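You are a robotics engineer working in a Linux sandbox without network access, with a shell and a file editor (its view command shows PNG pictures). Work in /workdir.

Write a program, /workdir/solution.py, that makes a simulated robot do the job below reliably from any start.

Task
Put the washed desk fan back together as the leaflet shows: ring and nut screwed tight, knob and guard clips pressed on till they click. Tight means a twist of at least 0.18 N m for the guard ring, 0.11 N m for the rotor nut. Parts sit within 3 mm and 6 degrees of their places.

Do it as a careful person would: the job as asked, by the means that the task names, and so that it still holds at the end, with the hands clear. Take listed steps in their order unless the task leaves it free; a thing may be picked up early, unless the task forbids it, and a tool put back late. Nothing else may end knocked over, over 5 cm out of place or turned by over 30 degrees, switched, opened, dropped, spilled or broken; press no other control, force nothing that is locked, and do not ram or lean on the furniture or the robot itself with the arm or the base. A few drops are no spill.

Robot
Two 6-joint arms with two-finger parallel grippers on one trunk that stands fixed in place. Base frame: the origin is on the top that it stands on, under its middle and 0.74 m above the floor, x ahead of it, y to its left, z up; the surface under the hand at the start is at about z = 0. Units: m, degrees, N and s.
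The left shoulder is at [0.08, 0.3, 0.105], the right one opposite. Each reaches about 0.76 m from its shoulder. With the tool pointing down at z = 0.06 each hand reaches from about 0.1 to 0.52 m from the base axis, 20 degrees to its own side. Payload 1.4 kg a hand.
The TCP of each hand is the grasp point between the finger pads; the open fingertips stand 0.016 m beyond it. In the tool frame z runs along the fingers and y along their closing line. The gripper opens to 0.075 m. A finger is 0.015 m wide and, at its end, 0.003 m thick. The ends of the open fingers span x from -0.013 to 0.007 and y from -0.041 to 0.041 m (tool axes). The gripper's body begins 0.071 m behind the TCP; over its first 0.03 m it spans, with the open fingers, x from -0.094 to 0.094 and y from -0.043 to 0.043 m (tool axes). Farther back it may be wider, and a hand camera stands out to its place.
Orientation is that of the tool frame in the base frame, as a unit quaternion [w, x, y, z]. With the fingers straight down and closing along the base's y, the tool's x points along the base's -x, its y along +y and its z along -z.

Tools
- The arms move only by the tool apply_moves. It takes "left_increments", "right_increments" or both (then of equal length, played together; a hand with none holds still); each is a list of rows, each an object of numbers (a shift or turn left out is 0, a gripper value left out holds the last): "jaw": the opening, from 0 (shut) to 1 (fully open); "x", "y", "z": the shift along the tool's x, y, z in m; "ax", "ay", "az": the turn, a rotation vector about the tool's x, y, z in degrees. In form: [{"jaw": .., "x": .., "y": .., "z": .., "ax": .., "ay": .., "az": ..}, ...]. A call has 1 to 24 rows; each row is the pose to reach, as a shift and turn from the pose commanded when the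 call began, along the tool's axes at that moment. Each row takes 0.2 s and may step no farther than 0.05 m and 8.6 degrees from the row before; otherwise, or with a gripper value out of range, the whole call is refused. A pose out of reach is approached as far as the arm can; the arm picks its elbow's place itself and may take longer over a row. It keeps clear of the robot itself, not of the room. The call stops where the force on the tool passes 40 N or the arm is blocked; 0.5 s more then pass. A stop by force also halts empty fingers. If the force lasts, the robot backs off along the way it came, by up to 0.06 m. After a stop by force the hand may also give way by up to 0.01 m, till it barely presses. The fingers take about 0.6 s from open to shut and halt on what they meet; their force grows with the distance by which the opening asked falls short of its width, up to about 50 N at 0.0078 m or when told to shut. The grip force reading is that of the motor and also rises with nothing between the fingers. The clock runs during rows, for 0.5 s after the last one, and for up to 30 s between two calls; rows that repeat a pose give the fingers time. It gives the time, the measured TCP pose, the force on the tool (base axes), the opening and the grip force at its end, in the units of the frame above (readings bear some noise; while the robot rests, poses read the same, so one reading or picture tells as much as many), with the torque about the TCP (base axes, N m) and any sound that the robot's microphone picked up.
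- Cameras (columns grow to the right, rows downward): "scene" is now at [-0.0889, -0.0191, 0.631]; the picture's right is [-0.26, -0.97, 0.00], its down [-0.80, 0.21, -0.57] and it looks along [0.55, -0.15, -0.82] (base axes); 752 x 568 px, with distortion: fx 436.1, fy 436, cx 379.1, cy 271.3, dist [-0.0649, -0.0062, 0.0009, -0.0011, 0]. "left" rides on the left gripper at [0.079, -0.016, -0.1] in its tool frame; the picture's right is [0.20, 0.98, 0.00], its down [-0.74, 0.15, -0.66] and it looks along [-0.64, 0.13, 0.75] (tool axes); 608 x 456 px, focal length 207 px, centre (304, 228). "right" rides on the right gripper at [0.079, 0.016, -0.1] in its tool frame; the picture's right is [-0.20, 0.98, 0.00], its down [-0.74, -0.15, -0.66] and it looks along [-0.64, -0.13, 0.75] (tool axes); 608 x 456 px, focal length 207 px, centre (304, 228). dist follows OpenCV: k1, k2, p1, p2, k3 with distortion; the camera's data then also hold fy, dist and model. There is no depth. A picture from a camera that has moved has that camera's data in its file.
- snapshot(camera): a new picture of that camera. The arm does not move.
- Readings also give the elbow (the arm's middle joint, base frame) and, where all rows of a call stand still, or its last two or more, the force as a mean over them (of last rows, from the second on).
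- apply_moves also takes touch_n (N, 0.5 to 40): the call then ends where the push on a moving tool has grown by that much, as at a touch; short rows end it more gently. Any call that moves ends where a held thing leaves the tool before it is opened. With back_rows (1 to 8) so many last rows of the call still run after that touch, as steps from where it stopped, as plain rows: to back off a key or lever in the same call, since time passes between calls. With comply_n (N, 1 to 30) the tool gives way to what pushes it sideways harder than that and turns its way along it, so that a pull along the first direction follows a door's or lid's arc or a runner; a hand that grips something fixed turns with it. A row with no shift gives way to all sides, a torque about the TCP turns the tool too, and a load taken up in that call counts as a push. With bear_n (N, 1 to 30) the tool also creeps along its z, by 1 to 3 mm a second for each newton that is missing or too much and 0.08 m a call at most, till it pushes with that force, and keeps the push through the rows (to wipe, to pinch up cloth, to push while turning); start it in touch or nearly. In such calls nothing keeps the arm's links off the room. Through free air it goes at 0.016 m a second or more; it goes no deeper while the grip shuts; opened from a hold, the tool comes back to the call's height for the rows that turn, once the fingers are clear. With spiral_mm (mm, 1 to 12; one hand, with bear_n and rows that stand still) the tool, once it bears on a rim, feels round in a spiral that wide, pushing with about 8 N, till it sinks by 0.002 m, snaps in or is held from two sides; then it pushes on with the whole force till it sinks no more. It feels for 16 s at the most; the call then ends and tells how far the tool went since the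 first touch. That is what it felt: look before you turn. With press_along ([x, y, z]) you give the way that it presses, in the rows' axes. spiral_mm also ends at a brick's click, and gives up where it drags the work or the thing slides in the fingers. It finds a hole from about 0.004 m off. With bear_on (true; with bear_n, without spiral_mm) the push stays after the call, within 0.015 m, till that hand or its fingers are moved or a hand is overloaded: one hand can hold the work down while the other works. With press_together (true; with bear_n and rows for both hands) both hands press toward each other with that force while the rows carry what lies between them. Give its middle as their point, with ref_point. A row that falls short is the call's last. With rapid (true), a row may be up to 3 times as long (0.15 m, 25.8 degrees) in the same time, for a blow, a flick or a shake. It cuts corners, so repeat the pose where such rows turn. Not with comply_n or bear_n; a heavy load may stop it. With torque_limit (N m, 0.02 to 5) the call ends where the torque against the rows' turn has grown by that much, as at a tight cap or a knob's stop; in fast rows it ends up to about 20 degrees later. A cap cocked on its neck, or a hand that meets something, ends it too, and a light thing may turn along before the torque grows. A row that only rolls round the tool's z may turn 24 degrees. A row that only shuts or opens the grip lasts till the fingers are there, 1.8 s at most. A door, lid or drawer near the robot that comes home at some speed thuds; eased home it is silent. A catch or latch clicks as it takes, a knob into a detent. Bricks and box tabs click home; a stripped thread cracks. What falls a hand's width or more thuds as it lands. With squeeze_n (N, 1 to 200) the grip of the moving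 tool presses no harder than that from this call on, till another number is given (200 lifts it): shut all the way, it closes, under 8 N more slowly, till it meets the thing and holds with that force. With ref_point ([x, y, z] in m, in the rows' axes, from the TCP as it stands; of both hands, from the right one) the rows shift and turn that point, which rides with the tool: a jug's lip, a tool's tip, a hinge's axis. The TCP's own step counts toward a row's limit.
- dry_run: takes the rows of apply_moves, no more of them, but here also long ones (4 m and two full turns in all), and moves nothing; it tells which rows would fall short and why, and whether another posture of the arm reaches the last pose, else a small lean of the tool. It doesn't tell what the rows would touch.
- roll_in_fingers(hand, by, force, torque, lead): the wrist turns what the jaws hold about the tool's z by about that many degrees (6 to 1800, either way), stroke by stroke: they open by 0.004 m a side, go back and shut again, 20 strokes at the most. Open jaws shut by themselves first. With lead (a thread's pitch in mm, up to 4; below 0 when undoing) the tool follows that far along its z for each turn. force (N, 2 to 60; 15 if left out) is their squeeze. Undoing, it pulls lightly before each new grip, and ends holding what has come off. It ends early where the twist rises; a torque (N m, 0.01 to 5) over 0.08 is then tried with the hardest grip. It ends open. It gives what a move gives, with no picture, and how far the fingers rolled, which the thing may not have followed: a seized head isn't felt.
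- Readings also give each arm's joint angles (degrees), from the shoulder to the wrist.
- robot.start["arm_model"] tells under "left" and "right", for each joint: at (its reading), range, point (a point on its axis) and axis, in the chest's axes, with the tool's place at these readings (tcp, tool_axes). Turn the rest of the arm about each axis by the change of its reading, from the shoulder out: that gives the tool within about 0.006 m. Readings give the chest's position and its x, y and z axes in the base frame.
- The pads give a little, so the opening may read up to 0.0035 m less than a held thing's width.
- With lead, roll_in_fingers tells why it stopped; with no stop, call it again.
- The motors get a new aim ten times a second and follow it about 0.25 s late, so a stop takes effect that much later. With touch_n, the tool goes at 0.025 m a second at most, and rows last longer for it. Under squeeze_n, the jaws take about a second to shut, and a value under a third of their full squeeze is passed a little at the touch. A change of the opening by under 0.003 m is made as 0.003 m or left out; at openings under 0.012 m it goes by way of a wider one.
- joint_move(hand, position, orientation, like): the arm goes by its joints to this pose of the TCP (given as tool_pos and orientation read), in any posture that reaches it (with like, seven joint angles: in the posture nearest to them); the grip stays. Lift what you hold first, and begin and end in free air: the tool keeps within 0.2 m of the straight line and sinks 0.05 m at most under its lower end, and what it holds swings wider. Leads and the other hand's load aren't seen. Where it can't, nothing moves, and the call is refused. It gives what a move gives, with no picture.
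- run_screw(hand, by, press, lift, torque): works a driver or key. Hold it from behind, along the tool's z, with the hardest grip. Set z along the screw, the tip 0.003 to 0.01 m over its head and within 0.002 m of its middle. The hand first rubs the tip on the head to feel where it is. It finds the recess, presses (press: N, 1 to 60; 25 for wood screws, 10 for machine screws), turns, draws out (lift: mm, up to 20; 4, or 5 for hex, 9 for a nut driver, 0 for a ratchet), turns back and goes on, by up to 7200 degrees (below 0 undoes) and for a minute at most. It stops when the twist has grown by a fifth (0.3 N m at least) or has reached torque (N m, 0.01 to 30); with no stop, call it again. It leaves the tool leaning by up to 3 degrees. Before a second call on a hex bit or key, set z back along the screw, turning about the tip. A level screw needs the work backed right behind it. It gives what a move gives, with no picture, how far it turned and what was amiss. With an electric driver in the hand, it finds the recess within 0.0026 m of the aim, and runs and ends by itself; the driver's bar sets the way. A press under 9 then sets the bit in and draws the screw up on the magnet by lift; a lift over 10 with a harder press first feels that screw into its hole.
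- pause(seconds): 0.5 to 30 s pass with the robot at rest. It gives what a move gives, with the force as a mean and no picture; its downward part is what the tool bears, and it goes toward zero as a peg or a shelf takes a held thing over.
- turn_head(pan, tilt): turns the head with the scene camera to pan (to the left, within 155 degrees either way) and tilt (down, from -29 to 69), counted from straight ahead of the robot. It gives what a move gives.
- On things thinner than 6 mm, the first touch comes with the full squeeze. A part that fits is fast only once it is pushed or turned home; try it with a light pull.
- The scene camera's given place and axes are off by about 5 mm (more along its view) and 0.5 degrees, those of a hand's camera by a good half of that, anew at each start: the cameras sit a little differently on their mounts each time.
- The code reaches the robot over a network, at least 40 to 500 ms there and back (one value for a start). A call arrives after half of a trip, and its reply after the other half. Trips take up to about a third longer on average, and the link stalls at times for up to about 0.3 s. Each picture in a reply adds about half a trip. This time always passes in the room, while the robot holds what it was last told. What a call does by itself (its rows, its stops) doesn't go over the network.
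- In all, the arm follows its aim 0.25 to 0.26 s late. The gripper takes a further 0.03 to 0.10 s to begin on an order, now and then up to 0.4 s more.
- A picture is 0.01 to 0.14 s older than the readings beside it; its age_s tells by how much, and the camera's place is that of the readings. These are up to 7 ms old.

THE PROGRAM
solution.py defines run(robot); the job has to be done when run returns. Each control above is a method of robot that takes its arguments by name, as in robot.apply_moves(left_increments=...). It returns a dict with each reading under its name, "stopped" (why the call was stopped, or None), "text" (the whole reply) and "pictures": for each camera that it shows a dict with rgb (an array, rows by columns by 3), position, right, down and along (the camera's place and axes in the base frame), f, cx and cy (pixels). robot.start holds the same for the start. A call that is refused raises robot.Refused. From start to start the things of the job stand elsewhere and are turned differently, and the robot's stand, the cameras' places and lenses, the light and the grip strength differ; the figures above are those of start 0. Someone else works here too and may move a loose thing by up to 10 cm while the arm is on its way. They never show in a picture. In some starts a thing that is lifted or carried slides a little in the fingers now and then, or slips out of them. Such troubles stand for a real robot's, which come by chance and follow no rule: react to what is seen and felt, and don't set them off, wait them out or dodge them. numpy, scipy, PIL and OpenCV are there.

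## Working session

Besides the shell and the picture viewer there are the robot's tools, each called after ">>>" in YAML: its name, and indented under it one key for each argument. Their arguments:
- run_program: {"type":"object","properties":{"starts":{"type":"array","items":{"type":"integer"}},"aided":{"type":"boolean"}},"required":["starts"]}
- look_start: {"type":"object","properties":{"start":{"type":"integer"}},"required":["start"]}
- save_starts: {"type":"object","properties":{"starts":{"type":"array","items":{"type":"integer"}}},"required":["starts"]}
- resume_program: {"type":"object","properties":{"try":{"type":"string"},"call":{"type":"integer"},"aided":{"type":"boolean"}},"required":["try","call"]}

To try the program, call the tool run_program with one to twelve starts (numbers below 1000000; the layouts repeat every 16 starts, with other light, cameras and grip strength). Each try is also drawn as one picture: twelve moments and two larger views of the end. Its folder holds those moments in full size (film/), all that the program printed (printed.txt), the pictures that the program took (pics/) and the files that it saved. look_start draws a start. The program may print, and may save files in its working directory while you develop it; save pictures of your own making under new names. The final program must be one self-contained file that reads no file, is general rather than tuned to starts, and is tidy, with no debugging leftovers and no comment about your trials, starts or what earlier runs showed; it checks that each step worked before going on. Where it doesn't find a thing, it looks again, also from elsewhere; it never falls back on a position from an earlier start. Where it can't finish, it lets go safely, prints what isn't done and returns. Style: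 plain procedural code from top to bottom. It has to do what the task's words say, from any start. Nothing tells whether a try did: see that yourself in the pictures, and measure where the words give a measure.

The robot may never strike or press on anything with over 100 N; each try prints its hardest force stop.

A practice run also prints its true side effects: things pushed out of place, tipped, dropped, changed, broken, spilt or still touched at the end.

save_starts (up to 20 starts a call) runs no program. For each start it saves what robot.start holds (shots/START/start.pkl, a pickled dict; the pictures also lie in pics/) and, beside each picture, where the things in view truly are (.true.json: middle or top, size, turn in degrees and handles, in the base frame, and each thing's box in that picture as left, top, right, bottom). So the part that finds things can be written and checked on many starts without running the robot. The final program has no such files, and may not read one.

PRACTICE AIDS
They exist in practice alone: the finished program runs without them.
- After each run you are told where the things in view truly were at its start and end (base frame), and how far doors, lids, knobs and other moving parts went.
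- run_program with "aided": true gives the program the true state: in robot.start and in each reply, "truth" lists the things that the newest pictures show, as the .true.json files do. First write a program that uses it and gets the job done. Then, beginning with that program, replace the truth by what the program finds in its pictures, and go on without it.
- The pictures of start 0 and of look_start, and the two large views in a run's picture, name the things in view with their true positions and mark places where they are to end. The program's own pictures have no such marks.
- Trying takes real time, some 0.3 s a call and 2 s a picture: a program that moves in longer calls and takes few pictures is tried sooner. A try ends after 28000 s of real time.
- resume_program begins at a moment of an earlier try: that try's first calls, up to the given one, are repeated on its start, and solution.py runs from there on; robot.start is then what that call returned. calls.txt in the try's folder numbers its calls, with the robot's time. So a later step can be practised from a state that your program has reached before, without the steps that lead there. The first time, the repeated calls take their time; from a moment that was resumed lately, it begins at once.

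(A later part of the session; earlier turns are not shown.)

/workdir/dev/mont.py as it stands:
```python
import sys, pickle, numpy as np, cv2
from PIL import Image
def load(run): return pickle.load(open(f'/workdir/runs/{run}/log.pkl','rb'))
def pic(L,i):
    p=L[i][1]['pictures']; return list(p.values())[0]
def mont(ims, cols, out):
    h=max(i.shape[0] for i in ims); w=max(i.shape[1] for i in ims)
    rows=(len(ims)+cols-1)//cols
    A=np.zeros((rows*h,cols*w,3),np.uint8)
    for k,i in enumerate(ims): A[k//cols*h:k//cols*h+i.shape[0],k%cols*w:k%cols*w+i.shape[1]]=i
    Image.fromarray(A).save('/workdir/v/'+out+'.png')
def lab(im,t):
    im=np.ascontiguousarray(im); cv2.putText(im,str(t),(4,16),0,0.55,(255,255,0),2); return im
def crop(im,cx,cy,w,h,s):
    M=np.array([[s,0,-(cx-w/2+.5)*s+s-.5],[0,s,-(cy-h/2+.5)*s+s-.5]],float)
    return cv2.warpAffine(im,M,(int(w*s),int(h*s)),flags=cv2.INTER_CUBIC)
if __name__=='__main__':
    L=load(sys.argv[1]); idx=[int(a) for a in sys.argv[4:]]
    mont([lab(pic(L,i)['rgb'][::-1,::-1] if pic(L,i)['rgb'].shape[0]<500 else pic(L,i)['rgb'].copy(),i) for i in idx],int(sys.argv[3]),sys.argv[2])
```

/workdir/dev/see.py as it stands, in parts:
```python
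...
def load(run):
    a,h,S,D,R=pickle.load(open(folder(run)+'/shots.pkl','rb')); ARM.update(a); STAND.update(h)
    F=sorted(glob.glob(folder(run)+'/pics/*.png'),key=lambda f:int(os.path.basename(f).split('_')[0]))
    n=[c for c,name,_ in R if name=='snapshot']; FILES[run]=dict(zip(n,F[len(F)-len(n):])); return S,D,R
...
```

```bash
cd /workdir; cat dev/see.py dev/t_tw.py dev/ed.py; ls dev; ls runs/036_start145 | head -30
```

```text
# see.py RUN cols size items...   item: d<k> = overlay of fit k (all its views), r<k> = the same without marks, or call[,cx,cy,w] of a shot
import sys; sys.path.insert(0,'/workdir/dev')
from devlib import *
import mont
from PIL import Image
def overlay(view, things, others=(), size=500, pad=14, span=3, box=None, marks=True, zoom=True):
    S=blockers(view,list(things)+list(others)); TR=[traces(view,t,S) for t in things]; TR=[t for t in TR if len(t['points'])]
    if not TR: return cv2.resize(view['rgb'][::-1,::-1],(size,size*3//4))
    P=np.vstack([t['pixels'] for t in (TR[:1] if zoom else TR)]); lo,hi=P.min(0)-pad,P.max(0)+pad; c=(lo+hi)/2; w=max((hi-lo).max()*(1.5 if zoom and len(TR)>1 else 1),70)
    s=size/w; M=np.array([[s,0,size/2-c[0]*s],[0,s,size/2-c[1]*s]])
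    if view['name']!='scene': M=np.array([[-s,0,size/2+c[0]*s],[0,-s,size/2+c[1]*s]])
    im=cv2.warpAffine(view['rgb'],M,(size,size),flags=cv2.INTER_CUBIC)
    for t in TR if marks else []:
        off,cl=find_edges(view,t,span)
        for p,n,o,c_ in zip(t['pixels'],t['normals'],off,cl):
            a=M@[*p,1]; b=M@[*(p+n*o),1]
            if c_>0.15: cv2.line(im,tuple((a*16).astype(int)),tuple((b*16).astype(int)),(255,0,255),1,cv2.LINE_AA,4)
            cv2.circle(im,tuple((a*16).astype(int)),18,(0,0,255) if c_>0.15 else (255,0,0),-1,cv2.LINE_AA,4)
    return im
def folder(run): return glob.glob(f'/workdir/runs/{run}*')[0] if '_' not in run else '/workdir/runs/'+run.replace('_','_start')
def load(run):
    a,h,S,D,R=pickle.load(open(folder(run)+'/shots.pkl','rb')); ARM.update(a); STAND.update(h)
    F=sorted(glob.glob(folder(run)+'/pics/*.png'),key=lambda f:int(os.path.basename(f).split('_')[0]))
    n=[c for c,name,_ in R if name=='snapshot']; FILES[run]=dict(zip(n,F[len(F)-len(n):])); return S,D,R
FILES={}
def with_rgb(run,v):
    return dict(v,rgb=np.array(Image.open(FILES[run][v['i']]).convert('RGB')))
if __name__=='__main__':
    run=sys.argv[1]; S,D,R=load(run); size=int(sys.argv[3]); ims=[]
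    for a in sys.argv[4:]:
        if a[0] in 'drw':
            vs,t,o=D[int(a[1:])]
            for v in vs: ims.append(mont.lab(overlay(with_rgb(run,v),t,o,size,marks=a[0]!='r',zoom=a[0]!='w'),f"{a} #{v['i']} {v['name']} %.2f"%t[0].get('fits',0)))
        else:
            k,*c=a.split(','); v=with_rgb(run,S[int(k)]); im=v['rgb'] if v['name']=='scene' else v['rgb'][::-1,::-1]
            if c: im=mont.crop(np.ascontiguousarray(im),int(c[0]),int(c[1]),int(c[2]),int(c[2]),size/int(c[2]))
            else: im=cv2.resize(im,(size,size*3//4),interpolation=cv2.INTER_AREA)
            ims.append(mont.lab(im,k))
    mont.mont(ims,int(sys.argv[2]),'a')
import sys; sys.path.insert(0,'/workdir/dev')
from see import *
S,D,R=load(sys.argv[1]); h=sys.argv[2]; a,b=map(int,sys.argv[3:5])
for c,n,r in R:
    if a<=c<=b and n=='apply_moves':
        q=np.radians(r[h+'_joint angles'])[JOINTS]; T=true_tool(h,q); F=np.array(r[h+'_ft_force']); M=np.array(r[h+'_wrist_torque'])
        tau=jacobian(h,q).T@np.r_[F,M]; P=apply(T,PINCH)
        print(c,'hd %.1f'%(heading_of(T)/DEG),'P',P*1e3,'roll %.1f'%(math.asin(T[2,1])/DEG),'F',F,'M',M,'Mz@P %.2f'%(M+np.cross(T[:3,3]-P,F))[2],'tau',tau,'gap %.1f'%(r[h+'_finger_gap']*1e3))
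def sub(f, old, new, count=1):
    p='/workdir/src/'+f; s=open(p).read()
    assert s.count(old)>=1, (f, old[:60])
    open(p,'w').write(s.replace(old,new,count))
def between(f, start, end, new):
    p='/workdir/src/'+f; s=open(p).read()
    i=s.index(start); j=s.index(end,i) if end else len(s)
    open(p,'w').write(s[:i]+new+s[j:])
__pycache__
ba.py
base.py
devlib.py
dims.py
ed.py
errfit.py
errfit_g.py
geo.py
hooks.py
kin.py
lag.py
lint.py
mont.py
old
see.py
sfm.py
sv.py
t1.py
t2.py
t3.py
t_cal.py
t_col.py
t_geo.py
t_lay.py
t_plan.py
t_rim.py
t_rims.py
t_self.py
t_sv.py
t_tw.py
calls.txt
ck_152.pkl
ck_219.pkl
ck_264.pkl
ck_411.pkl
ck_56.pkl
ck_88.pkl
film
film.png
log.txt
pics
printed.txt
shots.pkl
solution.py
```

```bash
cd /workdir; grep -E "stroke " runs/036_start14*/log.txt; python dev/t_tw.py 036_145 left 308 331 | cut -c1-200;  python dev/t_tw.py 036_148 left 272 292 | cut -c1-200
```

```text
runs/036_start144/log.txt:[235 460] stroke left [ 60.   -37.73  36.  ]
runs/036_start144/log.txt:[235 460] stroke right [130.    92.88   8.  ]
runs/036_start144/log.txt:[369 753] stroke left [ 30.   -53.16  40.  ]
runs/036_start144/log.txt:[369 753] stroke right [105.    83.72  28.  ]
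runs/036_start145/log.txt:[266 435] stroke left [130.     6.89  20.  ]
runs/036_start145/log.txt:[266 435] stroke right [130.   117.68   8.  ]
runs/036_start145/log.txt:[347 599] stroke left [130.    -3.71   8.  ]
runs/036_start145/log.txt:[347 599] stroke right [130.   130.85   8.  ]
runs/036_start145/log.txt:[367 640] stroke left [130.    -2.87   8.  ]
runs/036_start145/log.txt:[367 640] stroke right [130.  130.8   8. ]
runs/036_start145/log.txt:[387 680] stroke left [130.   -2.4   8. ]
runs/036_start145/log.txt:[387 680] stroke right [130.  130.3   8. ]
runs/036_start145/log.txt:[407 721] stroke left [130.    -2.87   8.  ]
runs/036_start145/log.txt:[407 721] stroke right [130.  130.8   8. ]
runs/036_start146/log.txt:[259 502] stroke left [130.    -0.46  32.  ]
runs/036_start146/log.txt:[259 502] stroke right [130.   112.15   8.  ]
runs/036_start147/log.txt:[228 407] stroke left [130.    9.3  16. ]
runs/036_start147/log.txt:[228 407] stroke right [125.   114.81  20.  ]
runs/036_start147/log.txt:[372 689] stroke left [105.    -5.94  28.  ]
runs/036_start147/log.txt:[372 689] stroke right [105.  104.6  32. ]
runs/036_start148/log.txt:[232 391] stroke left [130.    27.15   8.  ]
runs/036_start148/log.txt:[232 391] stroke right [100.   116.48  36.  ]
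runs/036_start149/log.txt:[234 382] stroke left [130.   28.8  12. ]
runs/036_start149/log.txt:[234 382] stroke right [ 95.   110.71  36.  ]
runs/036_start149/log.txt:[406 697] stroke left [100.    13.48  28.  ]
runs/036_start149/log.txt:[406 697] stroke right [ 75.   100.68  40.  ]
308 hd 29.7 P [228.88 397.17 251.61] roll 0.2 F [ 1.4 -0.1  1.5] M [ 0.02 -0.02  0.01] Mz@P 0.01 tau [ 0.14 -0.11 -0.56 -0.42 -0.12  0.04] gap 55.6
309 hd 29.7 P [228.88 397.17 251.61] roll 0.2 F [ 0.4 -0.6 -0.6] M [-0.02  0.01  0.04] Mz@P 0.04 tau [ 0.1   0.13  0.19  0.06 -0.11  0.07] gap 55.6
310 hd 29.7 P [228.88 397.17 251.61] roll 0.2 F [-0.5 -0.3  0. ] M [0.   0.   0.01] Mz@P 0.01 tau [-0.01 -0.09  0.05  0.13  0.    0.01] gap 55.6
311 hd 29.7 P [228.88 397.17 251.61] roll 0.2 F [0.6 0.2 0.4] M [0.01 0.01 0.03] Mz@P 0.03 tau [-0.01  0.03 -0.16 -0.17  0.01  0.03] gap 55.6
312 hd 29.7 P [228.88 397.17 251.61] roll 0.2 F [-0.1  0.6  0.6] M [ 0.02 -0.04  0.01] Mz@P 0.01 tau [-0.12 -0.12 -0.24 -0.14  0.1  -0.01] gap 55.6
313 hd 29.7 P [228.88 397.17 251.61] roll 0.2 F [ 0.5  1.2 -0.7] M [-0.01 -0.03 -0.01] Mz@P -0.01 tau [-0.15  0.25  0.09 -0.2   0.11 -0.03] gap 55.6
314 hd 29.7 P [229.03 396.9  251.61] roll 0.1 F [0.6 0.7 0.7] M [-0.02 -0.01  0.  ] Mz@P -0.00 tau [-0.06  0.01 -0.27 -0.26  0.03  0.  ] gap 55.6
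315 hd 29.7 P [229.03 396.9  251.61] roll 0.1 F [ 0.1 -0.1 -0.3] M [-0.01  0.03 -0.01] Mz@P -0.01 tau [ 0.04  0.09  0.11  0.05 -0.02 -0.01] gap 55.6
316 hd 29.7 P [229.03 396.9  251.61] roll 0.1 F [ 0.1 -0.2 -0.1] M [-0.01 -0.02  0.04] Mz@P 0.04 tau [ 0.    0.    0.02 -0.   -0.03  0.05] gap 55.6
317 hd 29.7 P [229.03 396.9  251.61] roll 0.1 F [ 0.1  0.  -0.1] M [0.   0.01 0.03] Mz@P 0.03 tau [-0.02  0.04  0.03 -0.    0.01  0.03] gap 55.6
318 hd 29.7 P [229.03 396.9  251.61] roll 0.1 F [ 0.5 -0.7  0.9] M [ 0.02  0.02 -0.01] Mz@P -0.01 tau [ 0.17 -0.13 -0.26 -0.09 -0.13  0.02] gap 55.6
319 hd 29.7 P [229.03 396.9  251.61] roll 0.1 F [ 1.  -0.1  0.5] M [0.02 0.04 0.04] Mz@P 0.04 tau [ 0.07  0.06 -0.19 -0.21 -0.04  0.04] gap 55.6
320 hd 29.7 P [229.03 396.9  251.61] roll 0.1 F [ 0.5  0.3 -0.1] M [-0.02 -0.04  0.02] Mz@P 0.02 tau [-0.02  0.08 -0.05 -0.15 -0.02  0.04] gap 55.6
321 hd 29.7 P [229.03 396.9  251.61] roll 0.1 F [ 0.5 -0.6  0.5] M [-0.02  0.01  0.02] Mz@P 0.02 tau [ 0.13 -0.05 -0.14 -0.06 -0.13  0.06] gap 55.6
322 hd 29.7 P [229.03 396.9  251.61] roll 0.1 F [-0.5  0.3  0.1] M [ 0.   -0.01  0.07] Mz@P 0.07 tau [-0.17 -0.07 -0.01  0.05  0.11  0.04] gap 55.6
323 hd 29.7 P [229.03 396.9  251.61] roll 0.1 F [-0.7  0.9 -0.3] M [ 0.02 -0.01  0.  ] Mz@P -0.01 tau [-0.22  0.01  0.08  0.04  0.2  -0.06] gap 55.6
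324 hd 29.7 P [229.03 396.9  251.61] roll 0.1 F [0.8 0.4 0.7] M [ 0.   -0.02  0.  ] Mz@P 0.00 tau [ 0.01 -0.   -0.29 -0.28 -0.02  0.01] gap 55.6
325 hd 29.7 P [229.03 396.9  251.61] roll 0.1 F [-0.2  0.   0.4] M [-0.03  0.    0.01] Mz@P 0.01 tau [-0.03 -0.08 -0.09  0.02 -0.    0.02] gap 55.6
326 hd 29.7 P [229.03 396.9  251.61] roll 0.1 F [0.5 0.3 0.3] M [-0.01  0.01  0.03] Mz@P 0.03 tau [-0.03  0.05 -0.12 -0.15  0.01  0.03] gap 55.6
327 hd 29.7 P [229.03 396.9  251.61] roll 0.1 F [ 0.1  0.4 -0.1] M [-0.01  0.    0.01] Mz@P 0.01 tau [-0.07  0.07  0.01 -0.05  0.05  0.  ] gap 55.6
328 hd 29.7 P [229.03 396.9  251.61] roll 0.1 F [0.4 0.3 0.8] M [ 0.02 -0.01  0.07] Mz@P 0.07 tau [-0.08 -0.08 -0.29 -0.2   0.06  0.05] gap 55.6
329 hd 29.7 P [229.03 396.9  251.61] roll 0.1 F [-0.3 -0.1  0.5] M [-0.01  0.    0.04] Mz@P 0.04 tau [-0.05 -0.13 -0.11  0.03  0.02  0.04] gap 55.6
330 hd 29.7 P [229.03 396.9  251.61] roll 0.1 F [ 0.3 -0.2  0.4] M [0.   0.   0.03] Mz@P 0.03 tau [ 0.03 -0.04 -0.13 -0.07 -0.04  0.04] gap 55.6
331 hd 29.7 P [229.03 396.9  251.61] roll 0.1 F [0.7 0.2 0.1] M [ 0.02  0.01 -0.01] Mz@P -0.01 tau [ 0.04  0.09 -0.09 -0.17 -0.01 -0.01] gap 55.6
272 hd -101.9 P [255.87 149.29 121.07] roll -0.1 F [ 0.3  1.1 -0.9] M [-0.03 -0.03 -0.05] Mz@P -0.05 tau [-0.21  0.15  0.32  0.1   0.15 -0.06] gap 56.4
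273 hd 26.9 P [253.58 148.29 120.44] roll 0.3 F [ 0.8 -0.8 -0.2] M [ 0.01 -0.04 -0.04] Mz@P -0.04 tau [ 0.06  0.05 -0.23 -0.3  -0.    0.01] gap 56.4
274 hd 27.0 P [253.82 148.62 120.82] roll 0.2 F [ 0.4 -0.4 -0.5] M [-0.04 -0.03 -0.09] Mz@P -0.09 tau [ 0.1   0.09 -0.04 -0.18 -0.03 -0.06] gap 56.4
275 hd 28.3 P [254.94 147.7  120.31] roll 0.1 F [ 1.1 -0.5  0.8] M [-0.02 -0.01 -0.08] Mz@P -0.08 tau [-0.   -0.17 -0.51 -0.32  0.   -0.03] gap 56.4
276 hd 28.5 P [254.48 148.34 120.3 ] roll 0.3 F [-0.1  1.1 -0.6] M [-0.17 -0.04 -0.02] Mz@P -0.02 tau [-0.18 -0.01  0.19  0.05  0.04 -0.04] gap 41.6
277 hd -41.0 P [254.28 149.07 119.69] roll -0.1 F [-1.2  3.1 -0.1] M [-0.2   0.03  0.06] Mz@P 0.06 tau [-0.47 -0.16  0.6   0.6   0.12  0.02] gap 41.6
278 hd -43.1 P [254.31 149.06 120.06] roll -0.0 F [2.7 0.6 2.4] M [-0.24  0.23  0.03] Mz@P 0.03 tau [-0.58 -0.48 -0.99 -0.41  0.03  0.  ] gap 41.6
279 hd -45.9 P [254.63 149.25 119.92] roll -0.0 F [1.8 1.  1.1] M [-0.21  0.24  0.04] Mz@P 0.04 tau [-0.53 -0.18 -0.41 -0.14  0.02  0.02] gap 41.6
280 hd -48.2 P [254.69 149.01 119.9 ] roll -0.0 F [-0.7  2.3  0.4] M [-0.22  0.18  0.1 ] Mz@P 0.10 tau [-0.43 -0.15  0.36  0.48 -0.04  0.11] gap 41.6
281 hd -50.4 P [254.84 149.46 119.89] roll -0.1 F [ 1.3  0.8 -0.9] M [-0.22  0.24  0.13] Mz@P 0.13 tau [-0.5   0.27  0.16 -0.07 -0.05  0.13] gap 41.6
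282 hd -52.7 P [255.07 147.91 119.82] roll -0.2 F [0.6 1.2 0.5] M [-0.12  0.44  0.12] Mz@P 0.12 tau [-0.45  0.14  0.2   0.33 -0.12  0.16] gap 41.6
283 hd -55.2 P [255.52 147.08 119.82] roll -0.3 F [1.5 2.3 0.3] M [-0.12  0.46  0.22] Mz@P 0.22 tau [-0.92  0.2   0.27  0.35  0.12  0.21] gap 41.6
284 hd -56.4 P [255.55 146.77 119.8 ] roll -0.3 F [ 0.8 -0.5  1.1] M [-0.07  0.06  0.39] Mz@P 0.39 tau [-0.42 -0.23 -0.5  -0.24  0.01  0.38] gap 41.6
285 hd -58.8 P [255.94 145.84 120.12] roll -0.3 F [ 2.3 -0.6  0.6] M [-0.06  0.1   0.42] Mz@P 0.42 tau [-0.68 -0.04 -0.62 -0.49  0.15  0.36] gap 41.6
286 hd -61.7 P [256.11 145.05 119.95] roll -0.3 F [ 1.1 -0.5  0.4] M [-0.06  0.09  0.37] Mz@P 0.37 tau [-0.46 -0.03 -0.35 -0.26  0.03  0.35] gap 41.6
287 hd -63.9 P [256.42 145.15 119.55] roll -0.2 F [0.1 1.7 0.2] M [-0.18  0.23  0.38] Mz@P 0.38 tau [-0.73 -0.02  0.25  0.31  0.03  0.4 ] gap 41.6
288 hd -67.5 P [256.33 143.5  119.9 ] roll -0.2 F [ 0.4  1.8 -0.4] M [-0.14  0.24  0.23] Mz@P 0.23 tau [-0.65  0.16  0.4   0.31  0.06  0.24] gap 41.6
289 hd -68.1 P [256.24 143.73 119.46] roll -0.2 F [ 1.2 -0.8  0.4] M [-0.08  0.06  0.55] Mz@P 0.55 tau [-0.59 -0.06 -0.45 -0.36  0.05  0.52] gap 41.6
290 hd -68.0 P [256.3  143.18 119.44] roll -0.3 F [-0.6  1.5  0.2] M [-0.07  0.01  0.02] Mz@P 0.02 tau [-0.21 -0.13  0.24  0.31  0.07  0.03] gap 41.6
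291 hd -68.0 P [256.3  143.18 119.44] roll -0.3 F [0.3 0.7 0.6] M [0.   0.03 0.01] Mz@P 0.01 tau [-0.2  -0.13 -0.08  0.07  0.11 -0.01] gap 55.7
292 hd -68.0 P [257.73 143.66 179.23] roll -0.1 F [-1.1  1.9 -2.8] M [-0.04 -0.02 -0.01] Mz@P -0.01 tau [-0.18  0.44  1.04  0.51  0.1   0.  ] gap 55.7
```

```bash
cd /workdir; sed -n 94,101p runs/036_start146/log.txt | cut -c1-250; python dev/see.py 036_146 3 450 d59 d60
```

```text
[322 640] ===== mount rotor
[322 640] CK ('rotor',) cpu 63
[328 655] examine right rotor (297.2 -379.4 7.1 | 0.0 0.5 35.8) f0.86 T(304 -379 5 | tilt 0 yaw -55) d59
[328 655] choose right rotor merit 0.98 tilt 16 aside 4 -1 pinch [ 0.    0.   28.92]
[334 665] TROUBLE missed the rotor
[334 665] take failed f0.81 gap 32.1 d60
[349 692] found body 0.78 (253 -95) front guard 0.59 (443 -534) rotor 0.38 (206 -708) nut 0.87 (278 168) clip 0.87 (221 213) clip 0.86 (326 234) clip 0.70 (254 -549) back 0.56 {'left': 0.49, 'right': np.float64(0.91)}
[369 731] found body 0.78 (253 -95) front guard 0.58 (443 -534) rotor 0.41 (362 -750) nut 0.93 (275 168) clip 0.91 (221 213) clip 0.86 (329 234) clip 0.48 (254 -549) clip 0.40 (377 -141) back 0.56 {'left': 0.49, 'right': np.float64(0.96)}
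```

View /workdir/v/a.png

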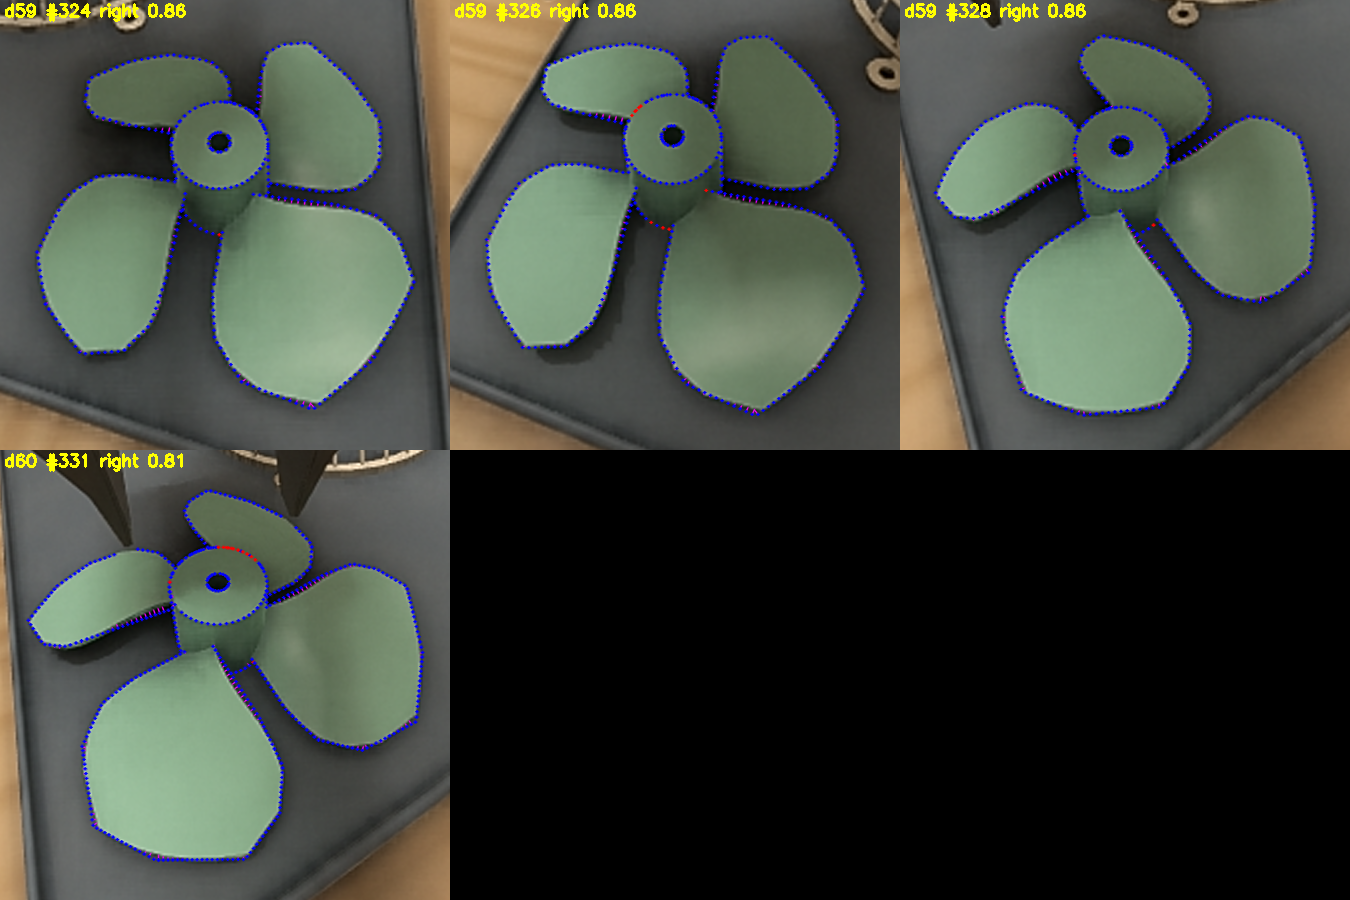

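```bash
cd /workdir; python dev/t_tw.py 036_146 right 328 336 | cut -c1-200; grep -E "take .* rotor" runs/03[56]*/log.txt; python dev/t_tw.py 036_145 right 308 331 | cut -c1-200; python dev/t_tw.py 036_146 right 300 320 | cut -c1-200
```

```text
329 hd -17.9 P [ 281.63 -370.76  133.96] roll -0.2 F [ 0.7 -1.   1.2] M [0.02 0.01 0.09] Mz@P 0.09 tau [-0.08 -0.2  -0.54 -0.27  0.07 -0.11] gap 51.6
330 hd -14.4 P [ 297.51 -379.04   72.06] roll 0.1 F [0.4 1.3 2.2] M [-0.02  0.06 -0.01] Mz@P -0.01 tau [ 0.34 -0.46 -0.57 -0.02 -0.19  0.06] gap 51.6
332 hd -13.9 P [ 298.2  -380.86   39.76] roll -0.2 F [-0.7 -0.1  2.3] M [-0.02  0.07 -0.05] Mz@P -0.05 tau [-0.13 -0.45 -0.39  0.12  0.1   0.03] gap 51.6
333 hd -14.4 P [ 297.77 -380.28   36.32] roll -0.0 F [-2.2  0.7  0.5] M [0.02 0.01 0.03] Mz@P 0.03 tau [ 0.02  0.03  0.61  0.56 -0.01 -0.01] gap 51.6
334 hd -14.5 P [ 297.85 -380.02   36.32] roll -0.1 F [-1.8  0.6  0.4] M [0.04 0.02 0.01] Mz@P 0.01 tau [ 0.01  0.04  0.52  0.48 -0.03  0.02] gap 32.1
335 hd -60.5 P [ 156.43 -466.89  250.55] roll -0.1 F [-0.1 -0.7 -2.1] M [-0.05  0.03  0.04] Mz@P 0.04 tau [-0.04  0.43  0.54  0.03  0.1  -0.08] gap 32.1
336 hd -60.5 P [ 156.43 -466.89  250.55] roll -0.1 F [ 0.5  0.  -2.3] M [-0.03 -0.05  0.04] Mz@P 0.04 tau [ 0.13  0.39  0.61  0.11 -0.11 -0.  ] gap 32.1
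runs/035_start131/log.txt:[305 569] take right rotor f0.72 gap 34.3 grip err [0.06 0.06 0.39] d58
runs/036_start144/log.txt:[311 636] take right rotor f0.77 gap 34.7 grip err [-0.43 -0.01  0.77] d63
runs/036_start147/log.txt:[308 572] take right rotor f0.80 gap 34.7 grip err [-1.09  0.11  0.55] d58
runs/036_start149/log.txt:[312 545] take right rotor f0.74 gap 34.0 grip err [ 0.55 -0.06  0.43] d58
308 hd -11.1 P [264.55 -33.56 123.71] roll -0.9 F [-0.7 -0.6 -0.4] M [-0.24  0.01 -0.02] Mz@P -0.02 tau [ 0.05  0.29  0.5   0.42  0.12 -0.05] gap 40.6
309 hd -11.1 P [264.55 -33.56 123.71] roll -0.9 F [-0.8 -0.5 -1. ] M [-0.04 -0.06  0.  ] Mz@P 0.00 tau [ 0.11  0.28  0.45  0.22  0.04 -0.04] gap 55.6
310 hd 117.2 P [265.77 -30.34 123.84] roll -0.0 F [2.3 2.  0.8] M [-0.01 -0.02 -0.06] Mz@P -0.06 tau [-0.28 -0.18 -0.88 -0.73  0.17 -0.08] gap 55.6
311 hd 117.6 P [265.01 -30.62 123.86] roll 0.1 F [1.9 2.  0.3] M [ 0.01 -0.01 -0.02] Mz@P -0.02 tau [-0.13 -0.03 -0.71 -0.68  0.08 -0.1 ] gap 55.6
312 hd 116.8 P [263.45 -30.73 123.36] roll 0.5 F [2.  1.5 1.5] M [-0.02  0.03 -0.04] Mz@P -0.04 tau [-0.28 -0.38 -0.9  -0.56  0.15 -0.07] gap 55.6
313 hd 116.7 P [262.64 -31.33 123.35] roll 0.7 F [ 1.3  0.1 -0.4] M [-0.23  0.31  0.02] Mz@P 0.02 tau [-0.32  0.52  0.28  0.17  0.04 -0.01] gap 41.6
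314 hd 49.4 P [264.58 -31.62 123.15] roll 0.2 F [ 1.6 -0.3  1.4] M [0.15 0.3  0.08] Mz@P 0.08 tau [-0.42 -0.36 -0.46 -0.12 -0.1  -0.08] gap 41.3
315 hd 46.7 P [264.57 -31.92 122.72] roll 0.2 F [3.4 2.9 1.7] M [0.12 0.26 0.14] Mz@P 0.14 tau [-0.19 -0.36 -1.36 -1.01 -0.15 -0.11] gap 41.3
316 hd 44.6 P [264.4  -31.54 123.14] roll 0.2 F [1.8 2.  1.3] M [0.14 0.3  0.09] Mz@P 0.09 tau [ 0.01 -0.27 -0.87 -0.59 -0.3  -0.02] gap 41.3
317 hd 42.0 P [264.33 -31.62 122.58] roll 0.1 F [-0.2 -1.5 -0.3] M [0.29 0.36 0.15] Mz@P 0.15 tau [-0.1   0.05  0.37  0.31 -0.36 -0.1 ] gap 41.3
318 hd 40.0 P [264.58 -31.99 122.58] roll 0.1 F [-0.5 -3.3  0.2] M [0.29 0.31 0.16] Mz@P 0.16 tau [-0.38 -0.18  0.58  0.67 -0.18 -0.17] gap 41.3
319 hd 37.3 P [263.18 -33.62 122.65] roll -0.1 F [-0.5 -3.1 -0.3] M [0.22 0.3  0.15] Mz@P 0.15 tau [-0.34  0.03  0.72  0.68 -0.14 -0.17] gap 41.3
320 hd 34.9 P [262.26 -35.07 122.73] roll -0.1 F [-0.7 -1.4  1.4] M [0.2  0.06 0.16] Mz@P 0.16 tau [ 0.06 -0.6  -0.12  0.26 -0.15 -0.16] gap 41.3
321 hd 33.0 P [260.87 -35.63 122.8 ] roll -0.2 F [ 1.6 -0.4  0.2] M [0.17 0.28 0.24] Mz@P 0.24 tau [-0.27 -0.01 -0.16 -0.12 -0.11 -0.24] gap 41.3
322 hd 30.0 P [259.02 -37.07 122.93] roll -0.4 F [-1.6 -1.7 -0.4] M [0.13 0.03 0.2 ] Mz@P 0.20 tau [ 0.29 -0.02  0.55  0.48 -0.17 -0.21] gap 41.3
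323 hd 28.3 P [257.82 -37.17 122.99] roll -0.4 F [ 0.2  0.2 -0.2] M [0.   0.   0.29] Mz@P 0.29 tau [ 0.28  0.07 -0.02 -0.07 -0.03 -0.28] gap 41.3
324 hd 26.1 P [256.7  -38.17 122.75] roll -0.6 F [-1.  -0.6 -1. ] M [0.21 0.08 0.32] Mz@P 0.32 tau [ 0.47  0.16  0.38  0.14 -0.29 -0.29] gap 41.3
325 hd 23.6 P [256.06 -38.25 122.79] roll -0.6 F [-1.2 -1.9 -1.6] M [0.25 0.2  0.25] Mz@P 0.25 tau [ 0.2   0.36  0.83  0.46 -0.29 -0.26] gap 40.9
326 hd 21.5 P [255.37 -38.37 122.9 ] roll -0.8 F [-1.8 -0.6 -2.8] M [0.06 0.02 0.35] Mz@P 0.35 tau [ 0.71  0.79  1.01  0.33 -0.24 -0.33] gap 40.9
327 hd 19.4 P [255.48 -38.53 122.88] roll -1.0 F [-1.4 -3.5 -2.9] M [ 0.06 -0.01  0.45] Mz@P 0.45 tau [ 0.14  0.74  1.48  0.81  0.13 -0.56] gap 40.6
328 hd 17.9 P [255.06 -38.51 122.89] roll -1.1 F [-0.3 -0.8 -1.2] M [0.21 0.09 0.57] Mz@P 0.57 tau [ 0.49  0.24  0.37  0.08 -0.21 -0.56] gap 40.6
329 hd 18.1 P [254.58 -38.83 123.47] roll -1.0 F [2.4 2.3 0.8] M [-0.02  0.07  0.02] Mz@P 0.02 tau [-0.17 -0.1  -0.89 -0.74  0.03  0.04] gap 40.6
330 hd 18.1 P [254.34 -38.64 123.5 ] roll -0.9 F [1.6 1.5 1.7] M [-0.01  0.05 -0.03] Mz@P -0.03 tau [-0.16 -0.42 -0.87 -0.48  0.01  0.07] gap 55.6
331 hd 18.3 P [254.58 -38.36 166.52] roll -0.9 F [-4.2 -5.5 -3. ] M [ 0.04 -0.04  0.  ] Mz@P 0.00 tau [ 0.05  0.37  1.93  1.61  0.05 -0.16] gap 55.6
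300 hd -17.6 P [242.63 -99.03 121.04] roll 0.3 F [-0.6  0.5 -1. ] M [ 0.02  0.06 -0.06] Mz@P -0.06 tau [ 0.16  0.28  0.31  0.05 -0.15  0.08] gap 56.4
301 hd 111.9 P [ 246.   -101.27  120.24] roll -0.2 F [ 0.4 -0.2 -0.5] M [ 0.03  0.03 -0.02] Mz@P -0.02 tau [-0.14  0.13  0.11 -0.02  0.03  0.01] gap 56.4
302 hd 112.1 P [ 246.12 -101.23  120.67] roll -0.3 F [1.4 0.8 0.5] M [-0.01 -0.02 -0.08] Mz@P -0.08 tau [-0.23 -0.1  -0.49 -0.38  0.14  0.  ] gap 56.4
303 hd 111.5 P [ 245.83 -100.84  120.55] roll -0.1 F [ 1.1  0.6 -0.8] M [ 0.   -0.07 -0.01] Mz@P -0.01 tau [-0.14  0.2  -0.1  -0.32  0.13 -0.06] gap 56.4
304 hd 112.3 P [ 246.84 -102.49  120.58] roll -0.0 F [-1.1 -0.7 -0.8] M [-0.02 -0.02 -0.03] Mz@P -0.03 tau [ 0.07  0.18  0.51  0.32 -0.04  0.08] gap 56.4
305 hd 112.3 P [ 246.84 -102.49  120.58] roll -0.0 F [-0.1  1.5  0.5] M [-0.05 -0.28  0.01] Mz@P 0.01 tau [ 0.31 -0.24 -0.53 -0.41  0.07 -0.09] gap 41.7
306 hd 48.2 P [ 242.9  -102.36  119.91] roll 0.3 F [-4.   0.9  0.4] M [-0.22 -0.18  0.05] Mz@P 0.05 tau [ 1.05 -0.12  0.42  0.53 -0.33  0.07] gap 41.7
307 hd 45.9 P [ 242.7  -102.12  119.91] roll 0.3 F [-3.4  0.   0.9] M [-0.18 -0.2   0.1 ] Mz@P 0.10 tau [ 0.81 -0.3   0.31  0.55 -0.18 -0.03] gap 41.7
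308 hd 43.1 P [ 242.92 -102.12  119.91] roll 0.2 F [-2.8 -0.1  0.1] M [-0.14 -0.13  0.07] Mz@P 0.07 tau [ 0.64 -0.06  0.46  0.5  -0.16 -0.01] gap 41.7
309 hd 41.0 P [ 242.82 -101.2   119.88] roll 0.2 F [-1.1  2.1  0.2] M [-0.23 -0.02  0.14] Mz@P 0.14 tau [ 0.75  0.13 -0.09 -0.04 -0.23 -0.06] gap 41.7
310 hd 39.3 P [ 242.88 -101.03  119.88] roll 0.3 F [-2.1  1.1  0.1] M [-0.23 -0.07  0.2 ] Mz@P 0.20 tau [ 0.84  0.08  0.24  0.27 -0.22 -0.13] gap 41.7
311 hd 36.6 P [244.16 -99.34 120.27] roll 0.6 F [-2.3 -0.4 -0.5] M [-0.19 -0.11  0.15] Mz@P 0.15 tau [ 0.56  0.14  0.63  0.52 -0.06 -0.13] gap 41.7
312 hd 34.7 P [244.67 -99.4  119.81] roll 0.4 F [-0.5  2.   1.2] M [-0.26 -0.16  0.33] Mz@P 0.33 tau [ 0.8  -0.2  -0.49 -0.2  -0.08 -0.3 ] gap 41.7
313 hd 32.0 P [246.21 -98.41 120.22] roll 0.8 F [0.9 3.9 2.8] M [-0.2   0.02  0.34] Mz@P 0.34 tau [ 0.87 -0.47 -1.38 -0.7  -0.31 -0.23] gap 41.7
314 hd 29.1 P [246.1  -98.   119.78] roll 0.8 F [-1.6  1.7  0. ] M [-0.21 -0.04  0.13] Mz@P 0.13 tau [ 0.78  0.13  0.09  0.09 -0.24 -0.06] gap 41.7
315 hd 27.3 P [246.51 -97.78 120.2 ] roll 0.7 F [-1.6  0.8 -0.2] M [-0.1   0.    0.36] Mz@P 0.36 tau [ 0.85  0.11  0.25  0.2  -0.29 -0.3 ] gap 41.7
316 hd 26.2 P [246.34 -97.26 120.63] roll 0.8 F [0.9 2.6 0.6] M [-0.21 -0.05  0.48] Mz@P 0.48 tau [ 0.77  0.03 -0.63 -0.5  -0.11 -0.43] gap 41.7
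317 hd 22.3 P [248.12 -98.63 120.12] roll 0.5 F [1.4 3.6 0.9] M [-0.21 -0.09  0.32] Mz@P 0.32 tau [ 0.69 -0.05 -0.99 -0.79 -0.11 -0.24] gap 41.7
318 hd 20.8 P [248.85 -98.68 120.06] roll 0.2 F [1.9 3.4 1. ] M [-0.16  0.03  0.5 ] Mz@P 0.50 tau [ 0.73 -0.02 -1.01 -0.79 -0.18 -0.41] gap 41.7
319 hd 21.0 P [249.14 -97.78 120.04] roll 0.3 F [-0.5  0.   0.9] M [-0.22  0.    0.1 ] Mz@P 0.10 tau [ 0.21 -0.09  0.01  0.24  0.06 -0.12] gap 41.7
320 hd 21.0 P [249.37 -97.99 120.03] roll 0.2 F [-1.  -0.9 -1.3] M [ 0.   -0.01  0.03] Mz@P 0.03 tau [ 0.07  0.3   0.65  0.33 -0.   -0.05] gap 55.8
```

```bash
cd /workdir; ls runs/036_start145/pics | tail -4; ls runs/036_start145/film | head -20; tail -5 runs/036_start145/calls.txt | cut -c1-200; python - <<'E'
import json,glob
f=glob.glob('/workdir/shots/3/**/*.true.json',recursive=True)
print(f)
T=json.load(open(f[0]))
T=T if isinstance(T,list) else T.get('things',T)
for t in T[:20]: print(str(t)[:330])
E
ls *.md *.txt notes* 2>/dev/null; grep -l -i "twist\|tight" dev/old/* | head
```

```text
450_scene.json
450_scene.png
454_right.json
454_right.png
00_0s.png
01_37s.png
02_60s.png
03_110s.png
04_144s.png
05_201s.png
06_279s.png
07_390s.png
08_547s.png
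09_633s.png
10_681s.png
11_740s.png
409 732.5 s apply_moves
410 733.5 s apply_moves
411 733.6 s snapshot
412 739.3 s apply_moves
413 740.3 s apply_moves
['/workdir/shots/3/pics/000_scene.true.json', '/workdir/shots/3/pics/000_right.true.json', '/workdir/shots/3/pics/000_left.true.json']
{'name': 'desk fan body', 'centre': [0.422, -0.052, 0.084], 'size': [0.141, 0.208, 0.168], 'yaw': -90.0, 'tilt': 0, 'foot_top_z': [0.0, 0.168], 'box': [369, 191, 440, 317]}
{'name': 'rear guard', 'centre': [0.376, 0.378, 0.036], 'size': [0.178, 0.178, 0.062], 'yaw': -179.0, 'tilt': 0, 'foot_top_z': [0.005, 0.067], 'box': [127, 235, 218, 324]}
{'name': 'fan rotor', 'centre': [0.304, -0.279, 0.02], 'size': [0.146, 0.146, 0.03], 'yaw': -55.0, 'tilt': 0, 'foot_top_z': [0.005, 0.035], 'box': [498, 285, 584, 355]}
{'name': 'front guard', 'centre': [0.447, -0.432, 0.029], 'size': [0.178, 0.178, 0.048], 'yaw': -90.0, 'tilt': 0, 'foot_top_z': [0.005, 0.053], 'box': [549, 224, 632, 299]}
{'name': 'speed knob', 'centre': [0.245, 0.217, 0.013], 'size': [0.026, 0.026, 0.016], 'yaw': -8.0, 'tilt': 0, 'foot_top_z': [0.005, 0.021], 'box': [236, 343, 254, 361]}
{'name': 'guard ring', 'centre': [0.475, 0.165, 0.011], 'size': [0.042, 0.042, 0.012], 'yaw': -90.0, 'tilt': 0, 'foot_top_z': [0.005, 0.017], 'box': [282, 237, 306, 258]}
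{'name': 'rotor nut', 'centre': [0.407, 0.185, 0.015], 'size': [0.028, 0.028, 0.02], 'yaw': -52.0, 'tilt': 0, 'foot_top_z': [0.005, 0.025], 'box': [270, 266, 287, 283]}
{'name': 'guard clip', 'centre': [0.202, 0.264, 0.007], 'size': [0.014, 0.014, 0.015], 'yaw': 85.0, 'tilt': 87, 'foot_top_z': [-0.003, 0.018], 'box': [206, 371, 217, 384]}
{'name': 'guard clip', 'centre': [0.329, 0.165, 0.013], 'size': [0.014, 0.014, 0.015], 'yaw': 155.0, 'tilt': 0, 'foot_top_z': [0.005, 0.02], 'box': [278, 304, 288, 315]}
{'name': 'guard clip', 'centre': [0.464, -0.311, 0.013], 'size': [0.014, 0.014, 0.015], 'yaw': 121.0, 'tilt': 0, 'foot_top_z': [0.005, 0.02], 'box': [532, 247, 541, 256]}
{'name': 'guard clip', 'centre': [0.327, -0.431, 0.013], 'size': [0.014, 0.014, 0.015], 'yaw': -129.0, 'tilt': 0, 'foot_top_z': [0.005, 0.02], 'box': [613, 305, 625, 315]}
{'name': 'left fan tray', 'centre': [0.385, 0.275, 0.006], 'size': [0.33, 0.32, 0.011], 'yaw': -90.0, 'tilt': 0, 'foot_top_z': [0.0, 0.011], 'box': [131, 222, 325, 366]}
{'name': 'right fan tray', 'centre': [0.385, -0.365, 0.006], 'size': [0.33, 0.32, 0.011], 'yaw': -90.0, 'tilt': 0, 'foot_top_z': [0.0, 0.011], 'box': [475, 222, 691, 366]}
{'name': 'daisy t-shirt', 'centre': [0.332, 0.587, 0.044], 'corners': [[0.257, 0.65, 0.061], [0.261, 0.497, 0.003], [0.48, 0.522, 0.007], [0.433, 0.671, 0.002]], 'top_z': 0.144, 'own_corners': [[0.34, 0.493, 0.003], [0.314, 0.597, 0.002], [0.461, 0.506, 0.012], [0.273, 0.518, 0.001]], 'lies_open': 0.12, 'neck': [0.364, 0.697, 0.
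{'name': 'desk fan leaflet', 'centre': [0.647, -0.045, 0.133], 'size': [0.42, 0.193, 0.265], 'yaw': -90.0, 'tilt': 0, 'foot_top_z': [0.0, 0.265], 'box': [288, 66, 517, 223]}
dev/old/exp.py
```

```bash
cd /workdir; grep -E "inspect (ring|nut)" runs/035*/log.txt runs/036*/log.txt | sed -E 's/runs\/([0-9]+)_start([0-9]+)\/log.txt:/\1_\2 /' | cut -c1-170; grep -E "twists" runs/035_start131/log.txt runs/036_start14[479]/log.txt | awk 'NF>9' | cut -c6-330
```

```text
035_131 [222 391] inspect ring (-0.2 -0.3 114.9 | -0.4 -0.2 160.0) f0.83 T(267 -2 115 | tilt 0 yaw -121) T(268 -3 0 | tilt 0 yaw 175) d53
035_131 [291 542] inspect ring (-0.0 -0.3 108.7 | 0.8 -1.1 160.0) f0.63 T(268 -3 109 | tilt 0 yaw -127) T(268 -2 0 | tilt 0 yaw 175) d56
035_131 [376 678] inspect nut (-0.6 -0.2 163.4 | 1.0 -0.2 149.9) f0.75 T(268 -2 164 | tilt 0 yaw -87) T(268 -2 0 | tilt 0 yaw 175) d83
035_131 [522 1039] inspect nut (-0.4 0.2 155.7 | -0.6 -0.4 149.9) f0.80 T(268 -2 157 | tilt 0 yaw -78) T(268 -2 0 | tilt 0 yaw 175) d86
036_144 [232 446] inspect ring (0.3 0.0 114.9 | 0.1 -0.3 -110.3) f0.78 T(260 -197 115 | tilt 0 yaw 145) T(260 -197 0 | tilt 0 yaw 87) d58
036_144 [299 610] inspect ring (0.0 -0.4 108.4 | -0.3 0.4 -110.2) f0.73 T(256 -195 109 | tilt 0 yaw 126) T(256 -195 0 | tilt 0 yaw 74) d61
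036_144 [366 740] inspect nut (-0.2 0.1 163.7 | 0.3 0.4 -150.2) f0.81 T(256 -195 164 | tilt 0 yaw -65) T(256 -195 0 | tilt 0 yaw 74) d86
036_144 [493 1084] inspect nut (0.1 -0.3 155.6 | 0.1 -0.4 -150.3) f0.85 T(252 -193 157 | tilt 0 yaw -72) T(252 -194 0 | tilt 0 yaw 68) d89
036_145 [264 424] inspect ring (-0.2 0.2 114.9 | 0.1 -0.0 170.5) f0.81 T(266 -34 115 | tilt 0 yaw -145) T(266 -33 0 | tilt 0 yaw 164) d66
036_145 [332 572] inspect ring (-0.3 0.2 110.8 | 0.2 0.1 170.3) f0.22 T(255 -40 109 | tilt 0 yaw -163) T(255 -40 0 | tilt 0 yaw 152) d69
036_146 [255 487] inspect ring (-0.1 0.2 114.7 | 0.1 0.3 -60.5) f0.89 T(248 -100 115 | tilt 0 yaw -127) T(248 -100 0 | tilt 0 yaw 10) d55
036_146 [322 640] inspect ring (0.1 0.1 109.9 | -0.3 -0.3 -60.5) f0.92 T(256 -94 109 | tilt 0 yaw -147) T(256 -95 0 | tilt 0 yaw -4) d58
036_147 [224 393] inspect ring (0.1 -0.3 115.1 | -0.1 -0.4 150.8) f0.84 T(270 -7 115 | tilt 0 yaw -122) T(270 -7 0 | tilt 0 yaw 176) d53
036_147 [292 540] inspect ring (-0.3 -0.2 109.3 | 0.3 0.2 150.8) f0.76 T(270 -10 109 | tilt 0 yaw -142) T(270 -10 0 | tilt 0 yaw 165) d56
036_147 [368 674] inspect nut (-0.4 0.2 163.7 | 0.5 0.1 150.7) f0.75 T(270 -10 164 | tilt 0 yaw -89) T(270 -11 0 | tilt 0 yaw 165) d81
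036_147 [509 1028] inspect nut (-0.2 0.0 155.5 | -0.5 -0.6 150.7) f0.67 T(271 -11 157 | tilt 0 yaw -94) T(272 -11 0 | tilt 0 yaw 159) d84
036_148 [230 380] inspect ring (0.2 0.0 114.7 | -0.0 0.8 -40.0) f0.78 T(258 149 115 | tilt 0 yaw -63) T(258 148 0 | tilt 0 yaw -4) d54
036_148 [293 515] inspect ring (0.3 0.0 109.2 | -0.0 -0.0 -40.0) f0.67 T(261 142 109 | tilt 0 yaw -85) T(261 142 0 | tilt 0 yaw -20) d57
036_149 [232 371] inspect ring (0.1 0.4 114.5 | -0.2 -0.2 69.7) f0.83 T(266 148 115 | tilt 0 yaw 140) T(266 148 0 | tilt 0 yaw -173) d53
036_149 [296 513] inspect ring (0.2 -0.1 109.7 | 1.2 0.6 69.7) f0.74 T(266 147 109 | tilt 0 yaw 111) T(266 147 0 | tilt 0 yaw 160) d56
036_149 [403 686] inspect nut (0.1 0.1 163.6 | 0.5 0.2 129.6) f0.85 T(266 147 164 | tilt 0 yaw -124) T(266 147 0 | tilt 0 yaw 160) d94
036_149 [530 1008] inspect nut (0.0 0.1 154.8 | -1.0 -0.4 129.6) f0.80 T(267 150 157 | tilt 0 yaw -130) T(267 150 0 | tilt 0 yaw 154) d97
035_start131/log.txt:[289 540]   twists 61:0.10 60:0.08 58:0.07 57:0.09 55:0.07 54:0.09 53:0.08 51:0.09 50:0.08 48:0.12 47:0.07 45:0.11 44:0.17 43:0.21 42:0.27 41:0.41 turned [728]
035_start131/log.txt:[520 1037]   twists -67:0.07 -68:0.10 -70:0.12 -71:0.17 -73:0.19 -74:0.15 -76:0.20 -77:0.15 -78:0.12 -80:0.22 -81:0.19 -83:0.27 turned [2164]
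036_start144/log.txt:[297 607]   twists 27:0.12 25:0.07 23:0.07 20:0.09 18:0.11 15:0.15 13:0.23 11:0.17 9:0.33 7:0.31 4:0.27 3:0.48 0:0.47 turned [740]
036_start144/log.txt:[491 1081]   twists 30:0.20 28:0.20 25:0.21 22:0.23 20:0.28 18:0.36 17:0.54 13:0.28 turned [2170]
036_start147/log.txt:[290 538]   twists -58:0.04 -61:0.07 -63:0.07 -65:0.12 -68:0.07 -70:0.15 -72:0.18 -74:0.21 -76:0.34 -79:0.34 -81:0.36 -83:0.47 -85:0.45 turned [740]
036_start147/log.txt:[507 1026]   twists -67:0.23 -70:0.22 -72:0.23 -75:0.22 -77:0.23 -79:0.30 -82:0.31 -84:0.41 -86:0.47 turned [2172]
036_start149/log.txt:[294 510]   twists -38:0.10 -40:0.08 -42:0.11 -44:0.21 -46:0.32 -49:0.25 -51:0.29 -54:0.28 -55:0.51 -58:0.34 -61:0.34 -64:0.24 -66:0.23 -69:0.24 -71:0.35 -73:0.42 turned [749]
036_start149/log.txt:[528 1005]   twists -48:0.24 -50:0.23 -53:0.21 -55:0.30 -57:0.39 -59:0.38 -62:0.37 turned [2167]
```

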